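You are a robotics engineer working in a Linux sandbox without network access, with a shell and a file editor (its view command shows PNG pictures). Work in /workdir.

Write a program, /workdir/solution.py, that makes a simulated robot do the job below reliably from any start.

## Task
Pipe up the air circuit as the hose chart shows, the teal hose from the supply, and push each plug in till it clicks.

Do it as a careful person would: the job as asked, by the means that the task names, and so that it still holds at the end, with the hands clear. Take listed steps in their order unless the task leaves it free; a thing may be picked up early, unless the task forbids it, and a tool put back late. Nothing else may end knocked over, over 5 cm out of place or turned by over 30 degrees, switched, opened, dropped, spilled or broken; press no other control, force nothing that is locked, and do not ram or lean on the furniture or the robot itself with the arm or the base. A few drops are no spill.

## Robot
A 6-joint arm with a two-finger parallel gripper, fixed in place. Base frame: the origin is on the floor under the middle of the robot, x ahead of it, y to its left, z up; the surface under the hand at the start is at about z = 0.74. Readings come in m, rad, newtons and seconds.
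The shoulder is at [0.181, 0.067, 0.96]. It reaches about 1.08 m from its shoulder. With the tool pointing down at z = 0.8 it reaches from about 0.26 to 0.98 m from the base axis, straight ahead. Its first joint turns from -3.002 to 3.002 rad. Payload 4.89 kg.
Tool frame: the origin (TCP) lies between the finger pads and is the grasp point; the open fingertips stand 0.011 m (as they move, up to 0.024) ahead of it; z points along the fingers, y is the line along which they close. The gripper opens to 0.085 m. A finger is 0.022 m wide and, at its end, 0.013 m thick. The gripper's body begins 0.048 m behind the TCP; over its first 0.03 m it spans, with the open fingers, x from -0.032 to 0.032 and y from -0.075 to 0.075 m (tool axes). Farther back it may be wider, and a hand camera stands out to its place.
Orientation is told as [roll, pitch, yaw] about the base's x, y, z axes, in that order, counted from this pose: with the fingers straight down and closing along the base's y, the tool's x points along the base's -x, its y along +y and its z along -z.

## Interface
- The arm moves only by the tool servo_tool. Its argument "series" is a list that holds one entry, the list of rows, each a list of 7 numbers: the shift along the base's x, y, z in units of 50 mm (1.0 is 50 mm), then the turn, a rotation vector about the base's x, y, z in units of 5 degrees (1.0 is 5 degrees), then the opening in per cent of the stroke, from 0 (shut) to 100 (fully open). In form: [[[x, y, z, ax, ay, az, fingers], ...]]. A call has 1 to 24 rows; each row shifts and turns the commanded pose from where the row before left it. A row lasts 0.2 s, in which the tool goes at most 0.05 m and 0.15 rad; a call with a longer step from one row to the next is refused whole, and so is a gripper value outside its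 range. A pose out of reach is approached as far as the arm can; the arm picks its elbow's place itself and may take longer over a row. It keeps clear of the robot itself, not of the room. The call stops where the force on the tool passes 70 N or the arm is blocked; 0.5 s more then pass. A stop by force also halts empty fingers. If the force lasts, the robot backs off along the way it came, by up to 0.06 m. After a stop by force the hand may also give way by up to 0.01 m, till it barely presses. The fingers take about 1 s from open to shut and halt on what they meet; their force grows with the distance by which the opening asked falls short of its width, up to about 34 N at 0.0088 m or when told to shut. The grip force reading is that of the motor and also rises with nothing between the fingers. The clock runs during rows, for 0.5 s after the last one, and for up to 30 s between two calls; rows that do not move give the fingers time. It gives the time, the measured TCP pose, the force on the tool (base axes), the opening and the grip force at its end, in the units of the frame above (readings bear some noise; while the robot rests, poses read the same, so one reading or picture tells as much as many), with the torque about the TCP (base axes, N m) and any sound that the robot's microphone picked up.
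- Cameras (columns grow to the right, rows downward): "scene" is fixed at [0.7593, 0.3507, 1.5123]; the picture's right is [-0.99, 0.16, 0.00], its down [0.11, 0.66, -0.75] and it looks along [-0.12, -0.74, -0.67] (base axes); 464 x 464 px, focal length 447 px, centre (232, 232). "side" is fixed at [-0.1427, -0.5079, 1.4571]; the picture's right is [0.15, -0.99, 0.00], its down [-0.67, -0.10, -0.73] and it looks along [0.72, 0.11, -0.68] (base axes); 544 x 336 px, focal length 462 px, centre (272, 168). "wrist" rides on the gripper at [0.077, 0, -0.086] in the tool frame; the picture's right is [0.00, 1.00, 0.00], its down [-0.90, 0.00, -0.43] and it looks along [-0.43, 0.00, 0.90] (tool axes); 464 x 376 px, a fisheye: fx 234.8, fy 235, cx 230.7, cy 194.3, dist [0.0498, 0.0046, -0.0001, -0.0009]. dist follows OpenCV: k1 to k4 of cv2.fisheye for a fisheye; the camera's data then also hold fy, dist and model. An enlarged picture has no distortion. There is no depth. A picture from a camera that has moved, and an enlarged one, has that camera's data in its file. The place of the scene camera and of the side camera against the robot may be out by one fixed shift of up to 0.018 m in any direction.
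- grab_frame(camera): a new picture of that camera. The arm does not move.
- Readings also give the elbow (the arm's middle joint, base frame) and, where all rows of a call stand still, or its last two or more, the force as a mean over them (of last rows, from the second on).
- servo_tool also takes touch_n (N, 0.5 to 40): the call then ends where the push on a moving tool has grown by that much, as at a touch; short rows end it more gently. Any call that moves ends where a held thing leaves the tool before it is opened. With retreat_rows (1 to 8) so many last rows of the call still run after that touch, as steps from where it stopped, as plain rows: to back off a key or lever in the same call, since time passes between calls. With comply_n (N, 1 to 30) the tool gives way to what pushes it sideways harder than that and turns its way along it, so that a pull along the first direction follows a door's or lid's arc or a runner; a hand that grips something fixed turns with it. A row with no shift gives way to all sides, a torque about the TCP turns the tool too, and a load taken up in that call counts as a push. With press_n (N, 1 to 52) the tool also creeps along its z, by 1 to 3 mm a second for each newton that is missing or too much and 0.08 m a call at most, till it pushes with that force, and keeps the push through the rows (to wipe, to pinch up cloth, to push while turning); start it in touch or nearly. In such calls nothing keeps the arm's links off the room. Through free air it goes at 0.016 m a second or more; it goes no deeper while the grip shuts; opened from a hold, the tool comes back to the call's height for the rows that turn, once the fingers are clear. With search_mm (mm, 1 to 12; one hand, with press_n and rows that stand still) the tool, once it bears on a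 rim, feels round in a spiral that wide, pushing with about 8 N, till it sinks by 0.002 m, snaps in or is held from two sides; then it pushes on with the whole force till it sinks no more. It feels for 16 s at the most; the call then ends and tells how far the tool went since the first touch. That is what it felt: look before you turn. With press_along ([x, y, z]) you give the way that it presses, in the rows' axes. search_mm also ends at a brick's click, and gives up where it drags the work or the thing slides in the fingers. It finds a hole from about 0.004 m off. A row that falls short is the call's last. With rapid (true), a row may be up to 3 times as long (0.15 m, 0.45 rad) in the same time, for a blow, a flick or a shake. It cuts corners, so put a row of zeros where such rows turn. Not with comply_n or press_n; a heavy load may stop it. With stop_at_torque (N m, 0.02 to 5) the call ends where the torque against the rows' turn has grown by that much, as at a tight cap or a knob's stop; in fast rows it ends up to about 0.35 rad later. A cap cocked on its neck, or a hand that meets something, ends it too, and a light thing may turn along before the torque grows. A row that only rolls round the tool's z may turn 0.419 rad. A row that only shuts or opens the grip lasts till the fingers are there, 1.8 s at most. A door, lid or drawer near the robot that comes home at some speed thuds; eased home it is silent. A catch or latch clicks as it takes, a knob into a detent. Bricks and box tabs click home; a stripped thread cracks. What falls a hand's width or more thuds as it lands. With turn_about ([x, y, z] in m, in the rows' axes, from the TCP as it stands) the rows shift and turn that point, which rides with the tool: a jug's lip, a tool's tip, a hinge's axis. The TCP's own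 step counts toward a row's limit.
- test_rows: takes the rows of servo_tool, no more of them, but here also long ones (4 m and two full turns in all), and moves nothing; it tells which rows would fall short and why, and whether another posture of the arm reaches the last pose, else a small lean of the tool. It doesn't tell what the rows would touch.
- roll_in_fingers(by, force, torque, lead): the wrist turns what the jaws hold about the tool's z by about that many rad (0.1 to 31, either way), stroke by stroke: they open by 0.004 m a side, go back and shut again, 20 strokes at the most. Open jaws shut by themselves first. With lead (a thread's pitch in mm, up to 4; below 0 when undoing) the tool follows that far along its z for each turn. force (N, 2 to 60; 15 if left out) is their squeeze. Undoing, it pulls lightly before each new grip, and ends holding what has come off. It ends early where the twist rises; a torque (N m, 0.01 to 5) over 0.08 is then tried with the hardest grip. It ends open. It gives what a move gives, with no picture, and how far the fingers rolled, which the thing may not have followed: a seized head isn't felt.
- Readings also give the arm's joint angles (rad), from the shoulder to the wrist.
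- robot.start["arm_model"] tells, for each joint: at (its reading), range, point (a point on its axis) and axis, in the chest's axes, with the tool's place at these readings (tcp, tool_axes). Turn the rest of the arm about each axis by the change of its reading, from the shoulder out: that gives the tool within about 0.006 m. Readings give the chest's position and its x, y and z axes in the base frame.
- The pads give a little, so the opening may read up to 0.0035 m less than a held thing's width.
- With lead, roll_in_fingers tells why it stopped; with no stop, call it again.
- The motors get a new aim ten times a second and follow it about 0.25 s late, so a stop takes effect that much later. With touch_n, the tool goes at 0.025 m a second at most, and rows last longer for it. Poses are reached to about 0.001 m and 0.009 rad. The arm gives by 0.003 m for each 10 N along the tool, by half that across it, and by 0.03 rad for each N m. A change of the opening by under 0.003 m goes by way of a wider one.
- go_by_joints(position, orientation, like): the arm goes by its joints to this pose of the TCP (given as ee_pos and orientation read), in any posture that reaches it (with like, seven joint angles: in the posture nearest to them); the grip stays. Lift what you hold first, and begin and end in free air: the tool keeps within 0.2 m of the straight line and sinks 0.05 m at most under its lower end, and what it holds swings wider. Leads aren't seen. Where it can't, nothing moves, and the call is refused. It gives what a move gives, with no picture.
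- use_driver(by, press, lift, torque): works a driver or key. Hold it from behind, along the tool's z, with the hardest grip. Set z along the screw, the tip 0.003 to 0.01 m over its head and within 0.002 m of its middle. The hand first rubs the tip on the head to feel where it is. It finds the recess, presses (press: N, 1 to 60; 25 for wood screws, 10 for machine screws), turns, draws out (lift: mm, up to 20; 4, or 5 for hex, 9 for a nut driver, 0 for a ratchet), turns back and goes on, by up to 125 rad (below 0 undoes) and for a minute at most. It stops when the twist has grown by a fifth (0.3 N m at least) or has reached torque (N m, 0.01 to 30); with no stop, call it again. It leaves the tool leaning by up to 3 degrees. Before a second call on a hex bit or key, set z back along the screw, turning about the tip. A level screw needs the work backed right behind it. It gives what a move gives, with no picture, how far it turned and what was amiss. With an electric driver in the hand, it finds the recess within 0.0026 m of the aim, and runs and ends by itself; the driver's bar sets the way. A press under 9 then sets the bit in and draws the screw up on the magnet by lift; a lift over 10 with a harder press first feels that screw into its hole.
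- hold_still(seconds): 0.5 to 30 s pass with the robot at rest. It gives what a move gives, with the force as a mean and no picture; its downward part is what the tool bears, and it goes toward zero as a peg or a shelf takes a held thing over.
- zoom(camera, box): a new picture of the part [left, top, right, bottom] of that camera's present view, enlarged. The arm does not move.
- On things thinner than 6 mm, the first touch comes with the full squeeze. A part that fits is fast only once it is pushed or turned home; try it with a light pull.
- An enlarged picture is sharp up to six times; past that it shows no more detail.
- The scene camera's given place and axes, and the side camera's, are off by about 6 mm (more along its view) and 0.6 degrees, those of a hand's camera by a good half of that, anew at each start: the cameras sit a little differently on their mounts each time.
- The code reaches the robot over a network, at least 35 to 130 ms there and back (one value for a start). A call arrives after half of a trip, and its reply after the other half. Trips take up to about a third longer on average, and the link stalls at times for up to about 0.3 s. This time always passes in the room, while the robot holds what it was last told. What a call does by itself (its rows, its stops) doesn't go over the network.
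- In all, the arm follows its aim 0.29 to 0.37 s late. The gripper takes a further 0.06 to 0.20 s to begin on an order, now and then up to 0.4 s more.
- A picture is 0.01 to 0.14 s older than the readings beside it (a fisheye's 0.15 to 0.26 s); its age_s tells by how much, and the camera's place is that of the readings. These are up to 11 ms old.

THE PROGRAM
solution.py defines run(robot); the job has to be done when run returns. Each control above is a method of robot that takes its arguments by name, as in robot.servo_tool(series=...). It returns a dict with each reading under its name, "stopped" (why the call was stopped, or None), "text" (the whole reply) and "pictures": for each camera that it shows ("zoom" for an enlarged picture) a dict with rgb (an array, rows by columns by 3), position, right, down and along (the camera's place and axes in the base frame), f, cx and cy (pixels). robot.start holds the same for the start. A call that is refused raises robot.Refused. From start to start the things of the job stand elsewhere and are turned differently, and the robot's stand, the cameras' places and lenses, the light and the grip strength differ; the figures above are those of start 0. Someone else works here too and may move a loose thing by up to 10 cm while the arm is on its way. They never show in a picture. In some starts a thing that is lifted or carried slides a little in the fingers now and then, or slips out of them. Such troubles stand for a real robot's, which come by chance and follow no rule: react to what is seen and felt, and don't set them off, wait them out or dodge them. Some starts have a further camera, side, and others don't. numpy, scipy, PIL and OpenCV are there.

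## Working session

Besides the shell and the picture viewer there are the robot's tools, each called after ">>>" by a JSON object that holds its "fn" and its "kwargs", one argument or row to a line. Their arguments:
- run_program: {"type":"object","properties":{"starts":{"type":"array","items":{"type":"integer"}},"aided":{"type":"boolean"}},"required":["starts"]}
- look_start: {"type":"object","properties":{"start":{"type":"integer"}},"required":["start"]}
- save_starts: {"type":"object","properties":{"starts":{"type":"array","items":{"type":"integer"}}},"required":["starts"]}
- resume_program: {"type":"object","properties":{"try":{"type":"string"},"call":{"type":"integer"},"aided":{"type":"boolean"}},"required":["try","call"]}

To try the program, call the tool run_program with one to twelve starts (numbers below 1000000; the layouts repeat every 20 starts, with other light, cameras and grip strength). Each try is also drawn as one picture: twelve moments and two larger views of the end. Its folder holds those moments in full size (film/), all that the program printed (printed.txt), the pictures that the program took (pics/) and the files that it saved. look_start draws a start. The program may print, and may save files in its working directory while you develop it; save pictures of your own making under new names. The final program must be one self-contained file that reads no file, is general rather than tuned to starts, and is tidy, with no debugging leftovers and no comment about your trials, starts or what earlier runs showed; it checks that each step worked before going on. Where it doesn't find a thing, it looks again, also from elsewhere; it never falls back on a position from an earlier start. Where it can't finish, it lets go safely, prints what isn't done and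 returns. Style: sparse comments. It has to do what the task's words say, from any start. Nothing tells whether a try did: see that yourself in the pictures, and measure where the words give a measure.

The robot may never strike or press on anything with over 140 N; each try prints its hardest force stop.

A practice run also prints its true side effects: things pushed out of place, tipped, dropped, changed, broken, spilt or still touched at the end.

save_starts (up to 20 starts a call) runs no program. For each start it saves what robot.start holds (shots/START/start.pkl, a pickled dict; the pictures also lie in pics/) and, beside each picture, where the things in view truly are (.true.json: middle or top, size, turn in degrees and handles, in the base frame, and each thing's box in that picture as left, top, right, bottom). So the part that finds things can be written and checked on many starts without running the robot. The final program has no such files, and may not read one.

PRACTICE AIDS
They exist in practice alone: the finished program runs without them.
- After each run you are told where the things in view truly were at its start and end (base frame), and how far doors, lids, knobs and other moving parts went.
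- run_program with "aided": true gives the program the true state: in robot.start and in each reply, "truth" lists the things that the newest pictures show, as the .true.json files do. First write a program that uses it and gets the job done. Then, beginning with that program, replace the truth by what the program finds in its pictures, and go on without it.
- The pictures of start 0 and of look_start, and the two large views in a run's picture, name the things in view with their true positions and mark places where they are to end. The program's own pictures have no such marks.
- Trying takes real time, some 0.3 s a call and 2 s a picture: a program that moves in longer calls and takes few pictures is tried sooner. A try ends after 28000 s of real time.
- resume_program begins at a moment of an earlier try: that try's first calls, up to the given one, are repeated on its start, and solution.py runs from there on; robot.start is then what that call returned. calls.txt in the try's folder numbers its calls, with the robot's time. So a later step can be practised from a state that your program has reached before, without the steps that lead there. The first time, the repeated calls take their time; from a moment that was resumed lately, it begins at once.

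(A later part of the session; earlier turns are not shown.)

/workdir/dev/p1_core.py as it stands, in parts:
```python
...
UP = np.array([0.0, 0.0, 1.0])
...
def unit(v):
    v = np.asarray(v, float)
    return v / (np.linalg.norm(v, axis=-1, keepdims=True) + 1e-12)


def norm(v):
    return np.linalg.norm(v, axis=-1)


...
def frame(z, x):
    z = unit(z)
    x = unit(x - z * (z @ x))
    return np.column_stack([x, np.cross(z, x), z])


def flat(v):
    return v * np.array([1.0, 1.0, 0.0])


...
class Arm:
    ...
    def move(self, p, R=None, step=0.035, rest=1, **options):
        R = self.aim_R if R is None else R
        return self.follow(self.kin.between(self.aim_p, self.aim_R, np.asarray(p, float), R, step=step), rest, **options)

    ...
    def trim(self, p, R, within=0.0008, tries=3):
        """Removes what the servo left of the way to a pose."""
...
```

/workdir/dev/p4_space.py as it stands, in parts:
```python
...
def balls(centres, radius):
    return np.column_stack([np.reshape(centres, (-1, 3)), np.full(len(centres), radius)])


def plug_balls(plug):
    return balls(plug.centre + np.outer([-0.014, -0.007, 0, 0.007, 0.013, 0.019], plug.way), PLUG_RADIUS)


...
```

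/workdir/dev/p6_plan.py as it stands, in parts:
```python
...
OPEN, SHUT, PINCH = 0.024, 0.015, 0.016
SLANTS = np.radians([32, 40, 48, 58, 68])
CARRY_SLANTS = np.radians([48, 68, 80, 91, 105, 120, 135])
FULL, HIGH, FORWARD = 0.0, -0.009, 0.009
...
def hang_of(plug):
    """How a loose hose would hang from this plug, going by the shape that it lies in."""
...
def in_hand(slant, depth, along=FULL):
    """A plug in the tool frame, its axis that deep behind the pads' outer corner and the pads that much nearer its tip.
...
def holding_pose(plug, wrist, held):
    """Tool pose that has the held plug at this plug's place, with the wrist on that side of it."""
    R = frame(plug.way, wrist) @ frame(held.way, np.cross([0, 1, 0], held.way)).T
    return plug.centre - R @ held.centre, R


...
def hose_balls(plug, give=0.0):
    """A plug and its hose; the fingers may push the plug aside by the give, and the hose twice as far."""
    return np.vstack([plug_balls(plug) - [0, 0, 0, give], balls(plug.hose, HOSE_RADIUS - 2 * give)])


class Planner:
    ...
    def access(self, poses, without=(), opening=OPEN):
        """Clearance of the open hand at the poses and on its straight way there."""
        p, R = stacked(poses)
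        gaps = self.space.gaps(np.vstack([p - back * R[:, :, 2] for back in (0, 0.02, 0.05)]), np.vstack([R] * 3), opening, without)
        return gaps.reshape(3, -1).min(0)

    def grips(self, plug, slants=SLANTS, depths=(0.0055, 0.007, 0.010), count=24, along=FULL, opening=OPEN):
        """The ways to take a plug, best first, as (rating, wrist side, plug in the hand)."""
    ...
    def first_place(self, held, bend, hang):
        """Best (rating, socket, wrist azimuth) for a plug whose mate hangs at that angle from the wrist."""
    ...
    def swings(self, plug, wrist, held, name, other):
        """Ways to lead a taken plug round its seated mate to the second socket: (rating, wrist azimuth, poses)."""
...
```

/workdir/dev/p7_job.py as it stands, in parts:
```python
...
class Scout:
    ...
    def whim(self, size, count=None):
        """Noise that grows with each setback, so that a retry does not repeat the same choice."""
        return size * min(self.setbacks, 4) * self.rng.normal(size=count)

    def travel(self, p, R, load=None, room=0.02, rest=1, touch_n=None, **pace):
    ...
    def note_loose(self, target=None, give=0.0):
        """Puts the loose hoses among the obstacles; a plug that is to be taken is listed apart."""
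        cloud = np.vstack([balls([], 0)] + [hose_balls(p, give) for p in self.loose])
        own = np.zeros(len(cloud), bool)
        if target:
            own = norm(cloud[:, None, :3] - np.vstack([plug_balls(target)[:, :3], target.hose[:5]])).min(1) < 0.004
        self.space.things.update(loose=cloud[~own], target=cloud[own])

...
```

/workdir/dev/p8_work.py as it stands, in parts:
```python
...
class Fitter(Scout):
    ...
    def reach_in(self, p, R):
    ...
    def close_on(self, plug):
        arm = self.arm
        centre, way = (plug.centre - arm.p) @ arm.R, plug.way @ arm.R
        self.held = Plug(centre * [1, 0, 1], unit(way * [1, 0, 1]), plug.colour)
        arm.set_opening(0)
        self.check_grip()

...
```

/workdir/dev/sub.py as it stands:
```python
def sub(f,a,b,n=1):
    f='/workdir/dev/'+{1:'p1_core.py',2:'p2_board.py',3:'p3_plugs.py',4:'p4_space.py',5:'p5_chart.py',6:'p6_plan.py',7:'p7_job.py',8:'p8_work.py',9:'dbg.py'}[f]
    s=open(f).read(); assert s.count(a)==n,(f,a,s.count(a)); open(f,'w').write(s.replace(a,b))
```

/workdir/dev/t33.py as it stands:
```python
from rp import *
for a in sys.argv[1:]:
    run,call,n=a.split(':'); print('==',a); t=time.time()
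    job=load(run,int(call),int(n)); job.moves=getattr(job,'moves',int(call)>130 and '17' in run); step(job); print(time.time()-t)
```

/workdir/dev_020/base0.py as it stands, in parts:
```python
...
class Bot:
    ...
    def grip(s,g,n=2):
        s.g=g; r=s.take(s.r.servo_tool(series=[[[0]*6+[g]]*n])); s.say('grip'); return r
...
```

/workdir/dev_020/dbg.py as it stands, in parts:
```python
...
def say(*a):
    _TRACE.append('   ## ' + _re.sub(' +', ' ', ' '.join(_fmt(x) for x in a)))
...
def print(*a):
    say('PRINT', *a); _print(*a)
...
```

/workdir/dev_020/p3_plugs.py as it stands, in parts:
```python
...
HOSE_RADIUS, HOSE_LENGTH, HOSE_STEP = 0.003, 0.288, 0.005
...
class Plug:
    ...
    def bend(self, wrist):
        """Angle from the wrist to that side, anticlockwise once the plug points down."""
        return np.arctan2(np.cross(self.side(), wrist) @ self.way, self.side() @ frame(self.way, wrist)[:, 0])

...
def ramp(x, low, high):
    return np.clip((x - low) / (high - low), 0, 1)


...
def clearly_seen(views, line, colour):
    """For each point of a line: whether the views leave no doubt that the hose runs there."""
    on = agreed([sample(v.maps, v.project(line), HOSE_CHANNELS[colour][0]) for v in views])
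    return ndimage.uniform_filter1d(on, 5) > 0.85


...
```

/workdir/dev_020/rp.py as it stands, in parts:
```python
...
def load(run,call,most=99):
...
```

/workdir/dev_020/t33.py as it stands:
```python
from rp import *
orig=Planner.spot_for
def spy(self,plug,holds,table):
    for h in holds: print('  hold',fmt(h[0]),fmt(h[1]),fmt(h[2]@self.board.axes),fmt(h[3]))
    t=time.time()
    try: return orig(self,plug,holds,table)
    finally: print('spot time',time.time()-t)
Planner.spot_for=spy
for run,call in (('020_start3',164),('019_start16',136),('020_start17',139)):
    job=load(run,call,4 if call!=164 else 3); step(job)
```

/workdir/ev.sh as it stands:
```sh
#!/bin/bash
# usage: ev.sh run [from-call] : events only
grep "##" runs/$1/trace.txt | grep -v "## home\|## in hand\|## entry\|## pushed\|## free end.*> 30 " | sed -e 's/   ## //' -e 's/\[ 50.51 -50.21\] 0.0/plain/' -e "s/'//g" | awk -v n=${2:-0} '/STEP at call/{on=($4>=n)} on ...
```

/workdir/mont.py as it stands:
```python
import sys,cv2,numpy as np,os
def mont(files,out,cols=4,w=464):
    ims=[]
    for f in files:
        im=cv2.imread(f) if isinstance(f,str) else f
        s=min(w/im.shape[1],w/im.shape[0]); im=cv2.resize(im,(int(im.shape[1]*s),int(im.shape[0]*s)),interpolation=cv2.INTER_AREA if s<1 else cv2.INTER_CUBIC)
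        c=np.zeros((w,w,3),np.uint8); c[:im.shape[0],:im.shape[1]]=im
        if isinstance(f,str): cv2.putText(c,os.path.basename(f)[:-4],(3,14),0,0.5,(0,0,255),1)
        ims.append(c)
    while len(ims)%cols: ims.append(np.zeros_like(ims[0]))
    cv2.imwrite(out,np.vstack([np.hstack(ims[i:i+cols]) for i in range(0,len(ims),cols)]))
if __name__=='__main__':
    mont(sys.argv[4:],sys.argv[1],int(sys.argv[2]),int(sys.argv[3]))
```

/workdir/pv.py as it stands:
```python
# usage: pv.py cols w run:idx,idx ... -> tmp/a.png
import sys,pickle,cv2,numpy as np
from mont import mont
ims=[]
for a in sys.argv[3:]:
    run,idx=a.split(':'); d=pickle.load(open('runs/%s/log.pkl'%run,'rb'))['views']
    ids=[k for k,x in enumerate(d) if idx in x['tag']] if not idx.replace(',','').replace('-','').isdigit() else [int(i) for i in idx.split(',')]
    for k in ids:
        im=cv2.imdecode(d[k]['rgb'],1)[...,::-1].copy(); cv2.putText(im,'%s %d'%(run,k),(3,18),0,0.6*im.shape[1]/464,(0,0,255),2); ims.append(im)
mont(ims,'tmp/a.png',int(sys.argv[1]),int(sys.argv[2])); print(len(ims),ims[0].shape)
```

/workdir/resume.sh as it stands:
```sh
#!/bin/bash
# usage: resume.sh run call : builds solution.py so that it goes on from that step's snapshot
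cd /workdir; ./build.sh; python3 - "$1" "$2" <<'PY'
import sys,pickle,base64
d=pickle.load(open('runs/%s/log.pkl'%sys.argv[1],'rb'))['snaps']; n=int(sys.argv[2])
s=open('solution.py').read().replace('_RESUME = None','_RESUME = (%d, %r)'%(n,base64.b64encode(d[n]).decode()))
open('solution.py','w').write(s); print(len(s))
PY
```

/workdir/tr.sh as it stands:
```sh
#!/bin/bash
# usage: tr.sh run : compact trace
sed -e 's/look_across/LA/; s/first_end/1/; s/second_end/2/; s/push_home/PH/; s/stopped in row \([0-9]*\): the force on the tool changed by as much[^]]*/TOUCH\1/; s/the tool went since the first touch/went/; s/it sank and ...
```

View /workdir/tmp/a.png

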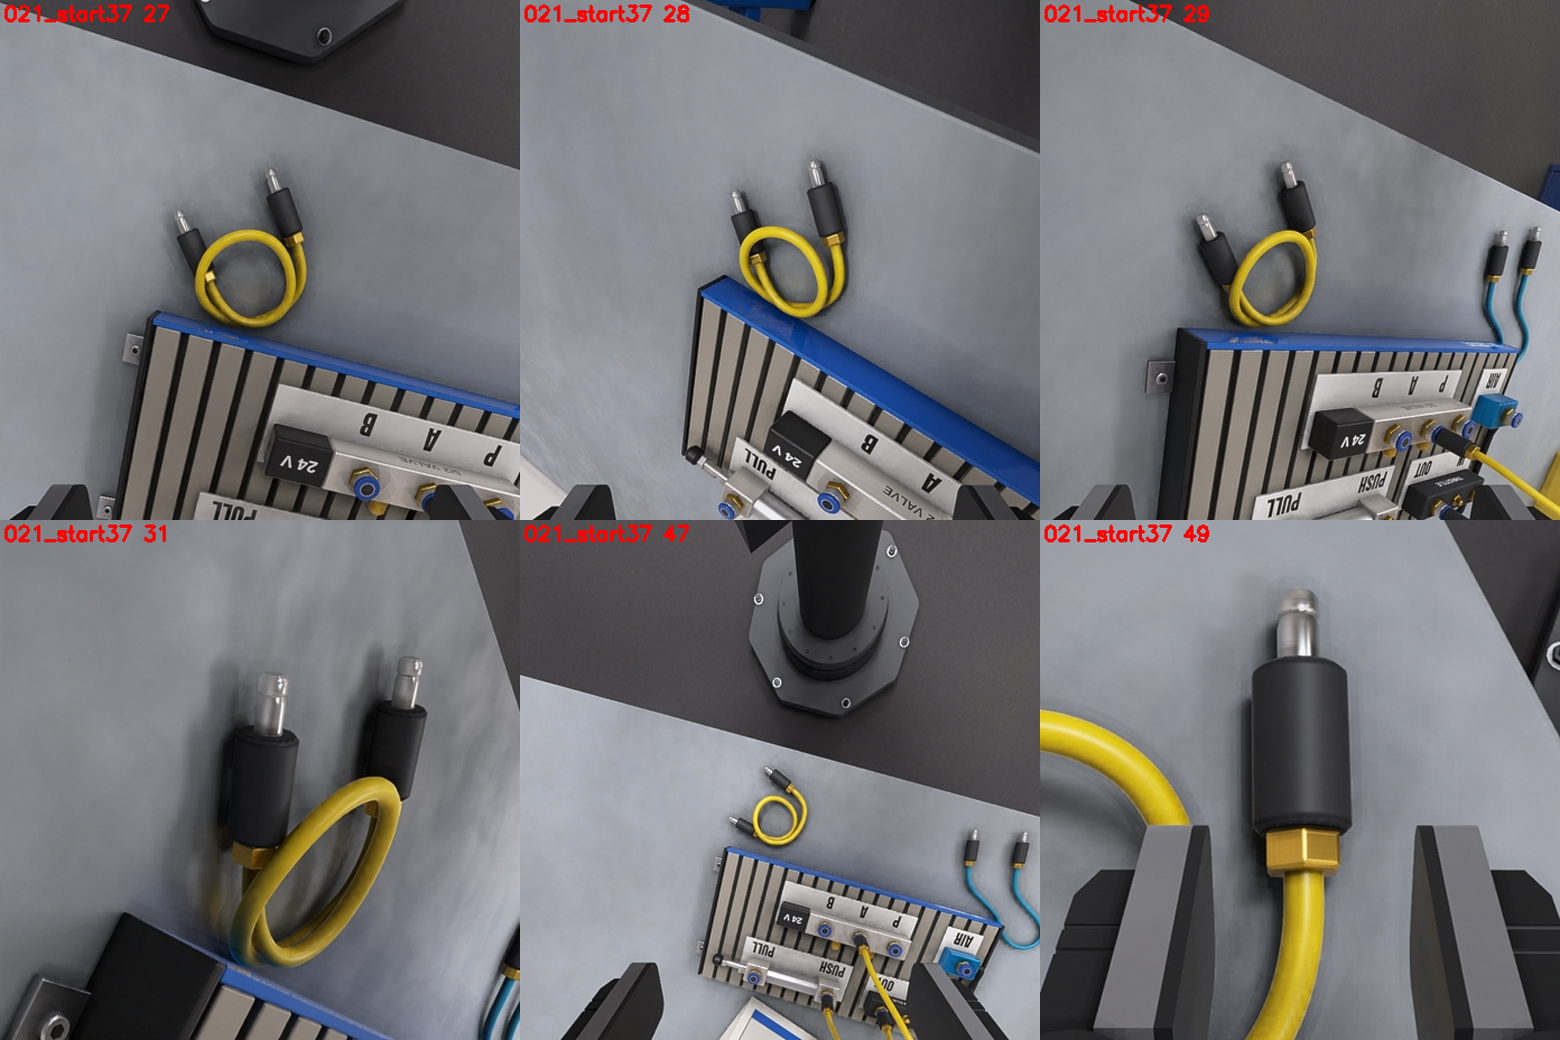

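```bash
cd /workdir; ./ev.sh 021_start37 380 210 | grep -v "^scan" | head -70; ./tr.sh 021_start37 | grep picture | awk '$1>=385' | head -24 | tr '\n' ';'
```

```text
STEP at call 403 [OUT, PUSH, IN, A, AIR, P, B]
free end <- [-105.5 -44.8 42.4] [-0.7 -0.5 -0.5] s0.00> <y [-85.1 -33.9 -5.8] [-0.17 -0.04 -0.98] s0.92> 9.67 [0.89 0.69 0.87 1. ] True
lead 0.0243 <- [-50.5 -3.1 48.1] [ 0.63 0.66 -0.41] s0.00> <held [ 1.2 18. ] t80.0 s0.00> [0.29 0.3 0.91] [-144.65 8.33 -46.5 ]
PRINT Setback: the move was cut short (stopped in row 1: the force on the tool changed by as much as was asked)
STEP at call 424 [OUT, PUSH, IN, A, AIR, P, B]
free end None <y [-128.8 -21.7 20.7] [-0.62 0.64 -0.44] s0.69> 14.56 [0.2 0.57 1.05] True
free end None <y [-73.8 -12.5 11.9] [-0.02 0.38 -0.93] s0.64> 14.15 [1.19 0.14 0.34] True
free end <y [-128.8 -21.7 20.7] [-0.62 0.64 -0.44] s0.69> <y [-83.5 -33.7 -5.4] [-0.14 0.01 -0.99] s1.19> 10.23 [1.5 0.22 0.78 1.3 ] True
free end <y [-128.8 -21.7 20.7] [-0.62 0.64 -0.44] s0.69> <y [-84.1 -13.3 -9.5] [ 0.66 0.32 -0.68] s0.90> 11.19 [0.24 0.93 0.94 0.83] True
lead 0.025 <- [-63.8 -20.2 48.1] [-0.67 -0.72 -0.19] s0.00> <held [ 5.3 21.9] t68.0 s0.00> [-0.13 -0.14 0.98] [-144.65 8.33 -46.5 ]
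PRINT Setback: the move was cut short (stopped in row 1: the force on the tool changed by as much as was asked)
STEP at call 444 [OUT, PUSH, IN, A, AIR, P, B]
free end None <y [-119.6 -29.9 10.7] [-0.73 0.12 -0.67] s0.72> 5.8 [0.84 0.71 0.52] True
free end <y [-119.6 -29.9 10.7] [-0.73 0.12 -0.67] s0.72> <y [-76.9 2.2 -12.9] [ 0.54 0.4 -0.74] s0.85> 23.26 [0.75 0.87 0.93 0.44] True
free end <y [-119.6 -29.9 10.7] [-0.73 0.12 -0.67] s0.72> <y [-83.5 -21.6 3.5] [-0.26 0.9 -0.34] s0.82> 13.51 [0.8 0.36 1.31 0.28] True
free end <y [-119.6 -29.9 10.7] [-0.73 0.12 -0.67] s0.72> <y [-111.9 -20.6 20. ] [-0.5 0.61 -0.62] s0.70> 6.89 [0.62 0.81 0.68 0.4 ] True
free end <y [-119.6 -29.9 10.7] [-0.73 0.12 -0.67] s0.72> <y [-101. -17. 23.9] [-0.13 0.88 -0.45] s0.70> 6.77 [0.68 0.13 0.66 0.77] True
free end <y [-101. -17. 23.9] [-0.13 0.88 -0.45] s0.70> <y [-82. -32.1 -3.4] [-0.14 -0.02 -0.99] s0.87> 7.65 [0.6 0.59 1.33 0.83 0.25] True
free end <y [-101. -17. 23.9] [-0.13 0.88 -0.45] s0.70> <y [-65. -33.5 -12.2] [ 0.27 0.5 -0.82] s0.76> 11.81 [ 0.84 1.17 -0. 0.29 0.52] True
free end <y [-82. -32.1 -3.4] [-0.14 -0.02 -0.99] s0.87> <y [-82.5 -32.6 -5.1] [-0.18 0.01 -0.98] s0.98> 7.19 [0.82 0.52 1.21 0.78 0.16 1.09] True
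free end <y [-82. -32.1 -3.4] [-0.14 -0.02 -0.99] s0.87> <y [-92.7 -12.8 -11. ] [-0.65 -0.59 -0.47] s0.75> 19.87 [ 0.76 0.69 0.83 -0.27 0.34 0.73] True
free end <y [-82. -32.1 -3.4] [-0.14 -0.02 -0.99] s0.87> <y [-82.4 -16.7 11.3] [ 0. -0.27 -0.96] s0.81> 14.91 [ 0.77 -0.13 1.34 0.61 0.53 -0.16] True
free end <y [-82. -32.1 -3.4] [-0.14 -0.02 -0.99] s0.87> <y [-109. -27.1 15. ] [-0.44 0.39 -0.81] s0.70> 5.47 [0.64 0.33 0.68 0.76 0.37 0.7 ] True
free end <y [-82. -32.1 -3.4] [-0.14 -0.02 -0.99] s0.87> <y [-101.5 -15.5 46.3] [-0.41 0.9 -0.14] s0.68> 8.21 [0.05 0.55 0.59 0.67 0.66 0.81] True
lead 0.0281 <- [-68.9 -26.3 44.6] [-0.6 -0.55 -0.57] s0.00> <held [ 5.3 21.9] t68.0 s0.00> [-0.42 -0.39 0.82] [-144.58 -9.1 -46.5 ]
PRINT Setback: the move was cut short (stopped in row 1: the force on the tool changed by as much as was asked)
STEP at call 468 [OUT, PUSH, IN, A, AIR, P, B]
free end None <y [-60.6 -36.8 7.1] [ 0.23 0.03 -0.97] s0.72> 13.08 [0.32 0.71 0.93] True
free end None <y [-84.5 -25.9 9.3] [-0.32 0.17 -0.93] s0.62> 10.89 [0.54 0.76 0.52] True
free end <y [-60.6 -36.8 7.1] [ 0.23 0.03 -0.97] s0.72> <y [-92. -30.1 -23.3] [ 0.5 0.06 -0.87] s0.76> 8.97 [0.01 0.81 0.99 0.47] True
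free end <y [-60.6 -36.8 7.1] [ 0.23 0.03 -0.97] s0.72> <y [-100.4 -14.5 25.2] [-0.02 0.97 -0.24] s0.68> 8.17 [0.67 0.59 0.21 0.78] True
free end <y [-60.6 -36.8 7.1] [ 0.23 0.03 -0.97] s0.72> <y [-108. -6.3 17.5] [-0.62 0.56 -0.55] s0.66> 10.96 [ 0.88 0.56 0.55 -0.03] True
free end <y [-60.6 -36.8 7.1] [ 0.23 0.03 -0.97] s0.72> <y [-62. -36.8 5.8] [ 0.19 0.02 -0.98] s0.66> 10.36 [ 0.46 0.59 0.91 -0.01] True
free end <y [-92. -30.1 -23.3] [ 0.5 0.06 -0.87] s0.76> <y [-80.8 -30.5 -5.2] [-0.07 0.06 -1. ] s1.02> 8.55 [1.1 0.91 0.44 0.52 1.31] True
free end <y [-92. -30.1 -23.3] [ 0.5 0.06 -0.87] s0.76> <y [-79.2 -27.1 7.8] [-0.1 0.16 -0.98] s0.81> 7.31 [0.64 0.52 0.67 0.26 1.25] True
lead 0.0316 <- [-63.7 -19.8 49.6] [0.67 0.69 0.28] s0.00> <held [-0.1 16.2] t91.0 s0.00> [-0.19 -0.2 0.96] [-36.67 99.65 -76.5 ]
PRINT Setback: the move was cut short (stopped in row 1: the force on the tool changed by as much as was asked)
STEP at call 490 [OUT, PUSH, IN, A, AIR, P, B]
free end None <y [-112.4 -22.8 15.2] [-0.54 0.58 -0.61] s0.86> 10.28 [0.74 1.11 0.62] True
free end None <y [-93.7 -5.4 12.1] [-0.3 0.46 -0.83] s0.73> 19.05 [0.09 0.79 0.99] True
free end <y [-112.4 -22.8 15.2] [-0.54 0.58 -0.61] s0.86> <y [-97.1 -6.1 -4.7] [-0.9 -0.28 -0.35] s0.83> 20.99 [0.19 0.53 1.06 0.91] True
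lead 0.0332 <- [-65.4 -19.2 52.5] [0.72 0.6 0.35] s0.00> <held [ 1.2 18. ] t80.0 s0.00> [-0.27 -0.22 0.94] [-144.58 -9.1 -46.5 ]
PRINT Setback: the move was cut short (stopped in row 1: the force on the tool changed by as much as was asked)
STEP at call 510 [OUT, PUSH, IN, A, AIR, P, B]
free end None <y [-78.6 -32.3 -2.7] [ 0. -0.23 -0.97] s0.98> 7.56 [1.43 0.72 0.57] True
free end None <y [-87.2 -21.5 29.9] [-0.55 -0.24 -0.8 ] s0.76> 6.87 [0.72 0.91 0.57] True
free end None <y [-80.7 -18.9 13.3] [-0.07 -0.09 -0.99] s0.75> 9.35 [1.19 0.07 0.64] True
free end <y [-78.6 -32.3 -2.7] [ 0. -0.23 -0.97] s0.98> <y [-110.7 -35.2 43.7] [-0.95 0.09 -0.31] s0.82> 5.56 [0.73 0.8 0.11 0.95] True
free end <y [-78.6 -32.3 -2.7] [ 0. -0.23 -0.97] s0.98> <y [-74.4 -43.4 54.7] [ 0.81 -0.17 0.56] s0.77> 21.24 [0.4 0.84 0.53 0.94] True
free end <y [-110.7 -35.2 43.7] [-0.95 0.09 -0.31] s0.82> <y [-79.1 -31.3 -7.4] [-0.06 0.06 -1. ] s0.99> 9.31 [1.06 0.92 0.77 1.11 0.28] True
free end <y [-110.7 -35.2 43.7] [-0.95 0.09 -0.31] s0.82> <y [-78.6 -44.9 56.1] [ 0.74 -0.2 0.64] s0.79> 22.77 [0.31 0.79 0.51 0.93 0.78] True
lead 0.0303 <- [-69.5 -26.3 43.4] [-0.56 -0.53 -0.64] s0.00> <held [-0.1 16.2] t91.0 s0.00> [-0.47 -0.44 0.77] [-54.1 99.58 -76.5 ]
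PRINT Setback: the move was cut short (stopped in row 1: the force on the tool changed by as much as was asked)
STEP at call 537 [OUT, PUSH, IN, A, AIR, P, B]
free end None <y [-110.4 -36.1 10.6] [-0.46 0.01 -0.89] s0.75> 5.57 [0.76 0.7 0.77] True
free end None <y [-108.4 -24.9 10.7] [-0.3 0.65 -0.7 ] s0.68> 6.59 [0.54 0.68 0.75] True
free end <y [-110.4 -36.1 10.6] [-0.46 0.01 -0.89] s0.75> <y [-77.7 -26.5 -6.7] [ 0.03 0.08 -1. ] s1.14> 5.97 [0.64 1.03 1.17 1.22] True
free end <y [-110.4 -36.1 10.6] [-0.46 0.01 -0.89] s0.75> <y [-95.1 -13.8 -13.5] [-0.92 -0.19 -0.34] s0.90> 21.47 [0.17 0.83 0.85 1.01] True
lead 0.0356 <- [-55.6 -13.6 48.7] [-0.69 -0.71 0.14] s0.00> <held [-0.1 16.2] t91.0 s0.00> [0.1 0.1 0.99] [-54.1 99.58 -76.5 ]
PRINT Setback: the move was cut short (stopped in row 1: the force on the tool changed by as much as was asked)
STEP at call 554 [OUT, PUSH, IN, A, AIR, P, B]
free end <- [-109.5 -29.4 58.5] [-0.94 -0.27 -0.22] s0.00> <y [-102.2 -40.7 52.2] [-0.8 -0.52 -0.29] s0.82> 10.4 [0.14 0.93 0.68 0.85] True
free end <y [-102.2 -40.7 52.2] [-0.8 -0.52 -0.29] s0.82> <y [-116. -13.3 12.1] [-0.31 0.57 -0.76] s0.81> 23.95 [0.34 0.64 0.81 0.21 1.21] True
free end <y [-102.2 -40.7 52.2] [-0.8 -0.52 -0.29] s0.82> <y [-107. -22.2 3.1] [-0.01 -0.25 -0.97] s0.74> 13.96 [0.45 0.86 0.58 0.52 0.9 ] True
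free end <y [-107. -22.2 3.1] [-0.01 -0.25 -0.97] s0.74> <y [-102.2 -40.6 52. ] [-0.8 -0.52 -0.3 ] s0.77> 9.5 [0.14 0.92 0.67 0.86 0.24 0.63] True
lead 0.036 <- [-78. -23.1 62.9] [0.84 0.5 0.22] s0.00> <held [-0.1 16.2] t91.0 s0.00> [-0.5 0.53 0.69] [-144.65 8.33 -46.5 ]
PRINT Setback: the move was cut short (stopped in row 1: the force on the tool changed by as much as was asked)
STEP at call 579 [OUT, PUSH, IN, A, AIR, P, B]
lead 0.035 <- [-82. -23.1 40.3] [0.62 0.3 0.73] s0.00> <held [ 5.3 21.9] t68.0 s0.00> [-0.66 -0.31 0.69] [-54.1 99.58 -76.5 ]
PRINT Setback: the move was cut short (stopped in row 2: the force on the tool changed by as much as was asked)
385   picture 93 1/PH/look_in_hand;388   picture 94 1/PH/line_up/look_in_hand;393   picture 95 1/PH/look_in_hand;396   picture 96 1/PH/line_up/look_in_hand;406   picture 97 2/free_end/LA;409   picture 98 2/free_end/LA;412   picture 99 2/free_end/LA;414   picture 100 2/free_end/LA;427   picture 101 2/free_end/LA;429   picture 102 2/free_end/LA;432   picture 103 2/free_end/LA;434   picture 104 2/free_end/LA;447   picture 105 2/free_end/LA;449   picture 106 2/free_end/LA;451   picture 107 2/free_end/LA;453   picture 108 2/free_end/LA;456   picture 109 2/free_end/LA;459   picture 110 2/free_end/LA;471   picture 111 2/free_end/LA;473   picture 112 2/free_end/LA;476   picture 113 2/free_end/LA;478   picture 114 2/free_end/LA;480   picture 115 2/free_end/LA;493   picture 116 2/free_end/LA;
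```

```bash
cd /workdir; python3 pv.py 4 390 021_start37:97,98,99,100,101,102,103,104; ./tr.sh 021_start37 | awk '$1>=415 && $1<=424' | cut -c1-200
```

```text
8 (464, 464, 3)
415 t1174.0 2/lead_out/pinch/face p[0.5413,-0.4779,1.0119] o[-0.174,-0.578,1.665] F[-0.22,0.01,0.0] w0.0160  
416 t1179.5 2/lead_out/pinch/face/travel p[0.5646,-0.3881,0.9547] o[0.045,0.058,-0.365] F[1.2,-0.2,-0.1] w0.0160  
417 t1183.6 2/lead_out/pinch/face/travel p[0.5778,-0.3371,0.9221] o[-0.002,-0.246,-1.559] F[-0.35,-0.24,0.11] w0.0160  
418 t1185.2 2/lead_out/pinch/reach_in p[0.578,-0.3456,0.8901] o[-0.002,-0.246,-1.557] F[-0.2,-0.2,0.4] w0.0160  
419 t1186.5 2/lead_out/pinch/reach_in p[0.5773,-0.3448,0.8893] o[-0.002,-0.248,-1.557] F[-0.04,-0.08,0.09] w0.0160  
420 t1188.0 2/lead_out/pinch/reach_in p[0.5793,-0.3483,0.8765] o[-0.002,-0.246,-1.557] F[0.2,-0.4,0.5] w0.0160 ['t5'] 
421 t1189.9 2/lead_out/pinch p[0.579,-0.3482,0.8766] o[0.0,-0.254,-1.559] F[-0.68,-0.33,0.22] w0.0060  
422 t1191.1 2/lead_out/travel p[0.5786,-0.3483,0.8776] o[0.002,-0.254,-1.559] F[-1.7,0.9,-2.1] w0.0060 ['t4'] ["TOUCH1]
423 t1192.9 let_go/back_off p[0.5788,-0.3484,0.878] o[0.002,-0.254,-1.559] F[-0.09,0.04,-0.29] w0.0240  
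424 t1194.7 let_go/back_off p[0.5796,-0.336,0.9273] o[0.002,-0.254,-1.559] F[-0.4,0.1,-0.2] w0.0240  
```

View /workdir/tmp/a.png

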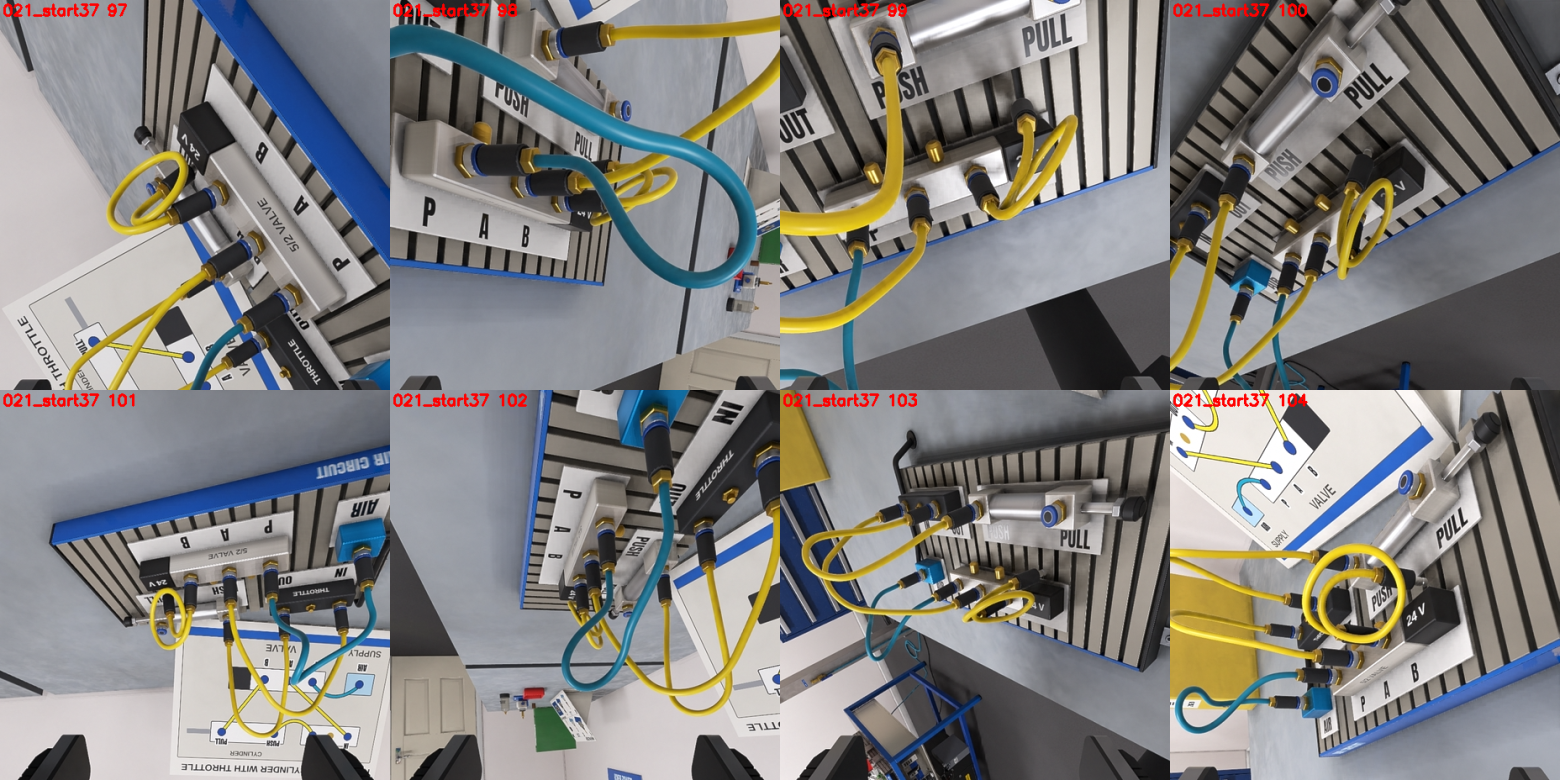

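```bash
cd /workdir; cat > dev/t34.py <<'EOF'
from rp import *
job=load('021_start37',116,3)
for plug in [p for p in job.loose if p.colour=='yellow']:
    print(fmt(plug))
    body=plug.centre+np.outer([-0.013,0,0.013],plug.way)
    print(' strand to body axis', 1000*norm(flat(plug.hose[8:,None]-body)).min(0))
    for give in (0,0.003,0.004,0.006):
        job.note_loose(plug,give)
        for along in (FULL,FORWARD):
            out=[]
            for s in np.r_[SLANTS,CARRY_SLANTS[2:]]:
                held=in_hand(s,0.007,along); pose=holding_pose(plug,UP,held)
                out.append(job.plan.access([pose],('target',))[0]*1000)
            print('  give',give,'along',along,np.round(out,1))
EOF
python3 dev/t34.py
```

```text
<y [-132.3  137.9  -65. ] [-0.57  0.82  0.  ] s1.12 m>
 strand to body axis [ 4.0951 13.2871 23.4749]
  give 0 along 0.0 [  -40.5   -38.8   -16.     -5.     -5.     -5.     -5.     -5.     -3.  -1000. ]
  give 0 along 0.009 [  -41.1   -35.1   -10.8    -2.     -4.     -4.     -2.      0.4     1.  -1000. ]
  give 0.003 along 0.0 [  -40.5   -38.8   -16.      1.      1.      1.      1.      1.      3.  -1000. ]
  give 0.003 along 0.009 [  -41.1   -35.1   -10.8     4.      2.      2.      4.      6.4     7.  -1000. ]
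  give 0.004 along 0.0 [  -40.5   -38.8   -16.      3.      3.      3.      3.      3.      5.  -1000. ]
  give 0.004 along 0.009 [  -41.1   -35.1   -10.8     6.      4.      4.      6.      8.4     9.  -1000. ]
  give 0.006 along 0.0 [  -40.5   -38.8   -16.      7.      7.      7.      7.      7.      9.  -1000. ]
  give 0.006 along 0.009 [  -41.1   -35.1   -10.8    10.      8.      8.     10.     10.5    10.5 -1000. ]
<y [-180.1  100.7  -65. ] [-0.58  0.82  0.  ] s1.06 m>
 strand to body axis [ 3.8122 11.6062 22.3263]
  give 0 along 0.0 [-46.7 -41.2  -9.1  -5.5  -5.5  -5.5  -5.5  -5.5  -5.   -3. ]
  give 0 along 0.009 [-48.6 -35.9  -2.1  -2.   -5.5  -3.   -3.   -0.    1.    3. ]
  give 0.003 along 0.0 [-46.7 -41.2  -9.1   0.5   0.5   0.5   0.5   0.5   1.    3. ]
  give 0.003 along 0.009 [-48.6 -35.9  -2.1   4.    0.5   3.    3.    6.    7.    9. ]
  give 0.004 along 0.0 [-46.7 -41.2  -9.1   2.5   2.5   2.5   2.5   2.5   3.    5. ]
  give 0.004 along 0.009 [-48.6 -35.9  -2.1   4.9   2.5   5.    5.    8.    9.   10.5]
  give 0.006 along 0.0 [-46.7 -41.2  -9.1   3.6   6.5   6.5   6.5   6.5   7.    9. ]
  give 0.006 along 0.009 [-48.6 -35.9  -2.1   4.9   6.5   9.    9.   10.5  10.5  10.5]
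```

```bash
cd /workdir; cp -r dev dev_021; cd dev && python3 - <<'EOF'
from sub import sub
# own strand yields
sub(7, '''        cloud = np.vstack([balls([], 0)] + [hose_balls(p, give) for p in self.loose])
''', '''        cloud = np.vstack([balls([], 0)] + [hose_balls(p, give, STRAND_GIVE * (target in (p, p.mate or p))) for p in self.loose])
''')
sub(6, '''def hose_balls(plug, give=0.0):
    """A plug and its hose; the fingers may push the plug aside by the give, and the hose twice as far."""
    return np.vstack([plug_balls(plug) - [0, 0, 0, give], balls(plug.hose, HOSE_RADIUS - 2 * give)])
''', '''def hose_balls(plug, give=0.0, hose_give=0.0):
    """A plug and its hose, less the distances by which the fingers may push them aside."""
    return np.vstack([plug_balls(plug) - [0, 0, 0, give], balls(plug.hose, HOSE_RADIUS - max(2 * give, hose_give))])


def crowding(plug):
    """How much a coil of its own hose crowds a lying plug, from 0 to 1 where it lies across the body."""
    return ramp(norm(flat(plug.hose[8:] - plug.centre)).min(initial=1), 0.022, 0.007)
''')
sub(6, "SPREAD = 0.07\n", "SPREAD, STRAND_GIVE = 0.07, 0.008\n")
sub(6, '''    def pinches(self, line, usable):''', '''    def way_in(self, p, R, plug):
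        """Where to bring the open fingers in from: from behind them, or where that would graze something, from beside or ahead."""
        wrist = frame(plug.way, -R[:, 2])[:, 0]
        ways = np.array([-R[:, 2], wrist, unit(wrist + plug.way)])
        gaps = [self.space.gaps(p + np.outer([0.008, 0.013, 0.02, 0.035], way), np.array([R] * 4), OPEN, ("target",)).min() for way in ways]
        return ways[np.argmax(np.minimum(gaps, 0.012) - [0, 0.002, 0.002])]

    def pinches(self, line, usable):''')
sub(8, '''        self.reach_in(*holding_pose(better, wrist, held))
        self.close_on(better)
''', '''        p, R = holding_pose(better, wrist, held)
        self.reach_in(p, R, self.plan.way_in(p, R, better))
        self.close_on(better)
''')
sub(8, '''        self.reach_in(p, R)
        self.held = held''', '''        self.reach_in(p, R, -R[:, 2])
        self.held = held''')
sub(8, '''    def reach_in(self, p, R):
        arm = self.arm
        arm.move(p - 0.012 * R[:, 2], R, step=0.012, rest=0)
        arm.trim(p - 0.012 * R[:, 2], R, 0.0012, 1)
''', '''    def reach_in(self, p, R, way):
        arm = self.arm
        say("way in", way @ R)
        if way @ R[:, 2] > -0.99:
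            self.travel(p + 0.035 * way, R, room=0.008, rest=0, step=0.015)
        arm.move(p + 0.012 * way, R, step=0.012, rest=0)
        arm.trim(p + 0.012 * way, R, 0.0012, 1)
''')
sub(8, '''        for rating, wrist, held in self.plan.grips(plug):
            rating += self.plan.first_place(held, plug.bend(wrist), hang)[0] - 0.3 * max(0.035 - hang.centre[0], 0)
''', '''        for rating, wrist, held in self.plan.grips(plug, SLANTS[:4] if crowding(plug) else SLANTS):
            rating += self.plan.first_place(held, plug.bend(wrist), hang)[0] - 0.3 * max(0.035 - hang.centre[0], 0)
''')
sub(8, "options.append((rating - tangle + self.whim(0.002), plug, wrist, held))", "options.append((rating - tangle - 0.01 * crowding(plug) + self.whim(0.002), plug, wrist, held))")
sub(8, '''        self.note_loose()
        holds += self.plan.pinches(plug.hose[:32], clearly_seen(plug.views, plug.hose, plug.colour))
''', '''        self.note_loose()
        holds += [(r - 0.01 * crowding(plug), *hold) for r, *hold in self.plan.pinches(plug.hose[:32], clearly_seen(plug.views, plug.hose, plug.colour))]
''')
sub(7, "if fits[-1] > 0.9 and fits.mean() > 0.9:", "if fits[-1] > 0.8 and np.sort(fits)[-2] > 0.8 and fits.mean() > 0.85:")
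sub(8, '''        options = []
        if plug and self.setbacks % 4 < 3:
            things["target"] = np.vstack([plug_balls(plug), balls(plug.hose[:3], HOSE_RADIUS)])
            things["own hose"] = balls(plug.hose[3:], HOSE_RADIUS)
            for rating, wrist, held in sorted(plan.grips(plug) + plan.grips(plug, along=HIGH), key=lambda grip: -grip[0]):
                if len(options) < 40:
                    options += [(rating + 0.7 * onward + self.whim(0.002), wrist, held) for onward, _, _ in plan.swings(plug, wrist, held, name, other)]
        if not options:
''', '''        options = plug and self.setbacks % 4 < 3 and (self.onward_grips(plug, name, other) or self.onward_grips(plug, name, other, STRAND_GIVE))
        if not options:
''')
sub(8, '''    def second_end(self, link, name, other):''', '''    def onward_grips(self, plug, name, other, give=0.0):
        """The rated ways to take the free plug of a hose so that it can be led to its socket."""
        plan, things, options = self.plan, self.space.things, []
        things["target"] = np.vstack([plug_balls(plug), balls(plug.hose[:3], HOSE_RADIUS)])
        things["own hose"] = balls(plug.hose[3:], HOSE_RADIUS - give)
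        for rating, wrist, held in sorted(plan.grips(plug) + plan.grips(plug, along=HIGH), key=lambda grip: -grip[0]):
            if len(options) < 40:
                options += [(rating + 0.7 * onward + self.whim(0.002), wrist, held) for onward, _, _ in plan.swings(plug, wrist, held, name, other)]
        say("onward", give, len(options))
        return options

    def second_end(self, link, name, other):''')
sub(8, '''room=0.006, rest=0, touch_n=4)''', '''room=0.006, rest=0, touch_n=7)''')
sub(8, '''load, 0.01, rest=0, touch_n=4)''', '''load, 0.01, rest=0, touch_n=7)''')
EOF
cd ..; ./build.sh; python3 dev/lint.py; python3 dev/t33.py 021_start37:116:0 021_start37:183:3 2>&1 | cut -c1-200; ./resume.sh 021_start37 116
```

```text
2036 solution.py
unused local .Arm.send grip
unused local .calibrate reach
unused local .calibrate.misfit S
unused local .match_plug probes
unused local .trace_hose hue
unused local .trace_hose spread
unused local .hand_field P
unused local .arch run
unused local .Space.route by_joints
unused local .read_chart uv
unused local .table_grey uv
unused local .Planner.access p
unused local .Planner.grips depths
unused local .Planner.grips axes
unused local .Planner.turning_place inward
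unused local .Planner.turning_place natural
unused local .Planner.spot_for shape
unused local .Scout.renew_loose is_found
unused local .Scout.inspect middle
unused local .Scout.inspect front
unused local .Fitter.back_off leans
unused local .Fitter.onward_grips rating
unused def persistent_id
unused def persistent_load
attr? 2011 self __dict__
attr? 832 arm min
== 021_start37:116:0
   ## rated <y [-132.3 137.9 -65. ] [-0.57 0.82 0. ] s1.12 m> [ 44.49 -27.73] 1 -1.0
   ## rated <y [-180.1 100.7 -65. ] [-0.58 0.82 0. ] s1.06 m> [ 42.86 -32.44] 1 0.0044
END Done()
9.925115585327148
== 021_start37:183:3
   ## scan <y [-152.5 159.3 -65. ] [-0.92 0.4 0. ] s1.28 m> <y [-182.6 90.5 -65. ] [-0.96 0.27 0. ] s1.17 m> <t [110. 139.2 -65. ] [-0.22 0.98 0. ] s1.29> <t [168.4 152.6 -65. ] [-0.22 0.97 0. ] s1.29
   ## rated <y [-152.5 159.3 -65. ] [-0.92 0.4 0. ] s1.28 m> [ 50.56 -32.97] 1 0.0128
   ## rated <y [-182.6 90.5 -65. ] [-0.96 0.27 0. ] s1.17 m> [ 46.22 -31.27] 1 -1.0
   ## locate <y [-152.5 159.3 -65. ] [-0.92 0.4 0. ] s1.28 m> <y [-152.1 158.9 -65. ] [-0.92 0.4 0. ] s1.38> [1.27 1.49]
   ## rated <y [-152.1 158.9 -65. ] [-0.92 0.4 0. ] s1.38 m> [ 50.57 -32.94] 1 0.0174
   ## chose 0.0174 <y [-152.1 158.9 -65. ] [-0.92 0.4 0. ] s1.38 m> <held [-4.6 20.3] t48.0 s0.00> 90.0
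   ## take <y [-152.1 158.9 -65. ] [-0.92 0.4 0. ] s1.38 m> <y [-152.8 158.9 -65. ] [-0.92 0.39 0. ] s1.53> 1.56
   ## way in [ 0.67 -0. -0.74]
END Done()
15.360728979110718
2036 solution.py
1672279
```

```bash
cd /workdir/dev && python3 - <<'EOF'
from sub import sub
sub(8, '''        hang, options = hang_of(plug), []
''', '''        hang, options = hang_of(plug), []
        awkward = 0.3 * max(0.035 - hang.centre[0], 0) + crowding(plug) * (0.01 + 0.05 * max(1.3 - plug.score, 0))
''')
sub(8, "hang)[0] - 0.3 * max(0.035 - hang.centre[0], 0)\n", "hang)[0] - awkward\n")
sub(8, "rating - tangle - 0.01 * crowding(plug) + self.whim", "rating - tangle + self.whim")
EOF
cd ..; ./resume.sh 021_start37 116
```

```text
2037 solution.py
1672341
```

>>> {"fn": "resume_program", "kwargs": {
  "try": "021_start37",
  "call": 116,
  "aided": true
}}

```text
start 37: the program ran to its end; ended at 1719 s after 453 calls; force stops 1, the hardest at 70 N; side effects: none; picture: runs/022_start37/film.png
truly, at the start (base frame, m): teal hose middle [0.689, -0.127, 0.744]; hose plug middle [0.621, -0.085, 0.747], turned -122.0 degrees; hose plug middle [0.589, -0.136, 0.747], turned -122.0 degrees; yellow hose middle [0.921, -0.068, 0.744]; hose plug middle [0.845, -0.01, 0.747], turned -109.0 degrees; hose plug middle [0.825, -0.067, 0.747], turned -109.0 degrees; yellow hose middle [0.448, -0.349, 0.751]; hose plug middle [0.417, -0.31, 0.747], turned -98.0 degrees; hose plug middle [0.409, -0.369, 0.747], turned -97.0 degrees; yellow hose middle [0.437, -0.722, 0.744]; hose plug middle [0.392, -0.638, 0.747], turned -134.0 degrees; hose plug middle [0.351, -0.681, 0.747], turned -134.0 degrees; hose chart middle [0.87, -0.501, 0.873], turned -155.0 degrees
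truly, at the end (base frame, m): teal hose middle [0.659, -0.257, 0.905]; hose plug middle [0.644, -0.282, 0.822], turned 9.0 degrees; hose plug middle [0.707, -0.22, 0.822], turned -92.0 degrees; yellow hose middle [0.726, -0.271, 0.896]; hose plug middle [0.767, -0.286, 0.822], turned 156.0 degrees; hose plug middle [0.724, -0.275, 0.795], turned 158.0 degrees; yellow hose middle [0.576, -0.411, 0.865]; hose plug middle [0.58, -0.346, 0.822], turned -92.0 degrees; hose plug middle [0.594, -0.459, 0.822], turned -24.0 degrees; yellow hose middle [0.689, -0.361, 0.911]; hose plug middle [0.664, -0.388, 0.822], turned 42.0 degrees; hose plug middle [0.717, -0.336, 0.822], turned -61.0 degrees; hose chart middle [0.87, -0.501, 0.873], turned -155.0 degrees; ring binder middle [1.199, -0.109, 0.899], turned -135.0 degrees
Setback: the fingers met something on their way in
Setback: the plug did not click into PULL
Setback: the fingers met something on their way in
Setback: the plug sits askew in the fingers
The plug at A is not home.
Setback: the fingers missed the hose
Setback: no free way for the hand
Setback: the fingers missed the hose
Setback: the fingers missed the hose
Setback: the move was cut short (stopped in row 1: the held thing left the tool)
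Setback: the fingers missed the hose
Setback: the fingers missed the hose
Setback: the move was cut short (stopped in row 2: the force on the tool changed by as much as was asked)
Not done: the yellow hose from A to IN.
real 1764 s, cpu 493 s, pics 102, seated 7
```

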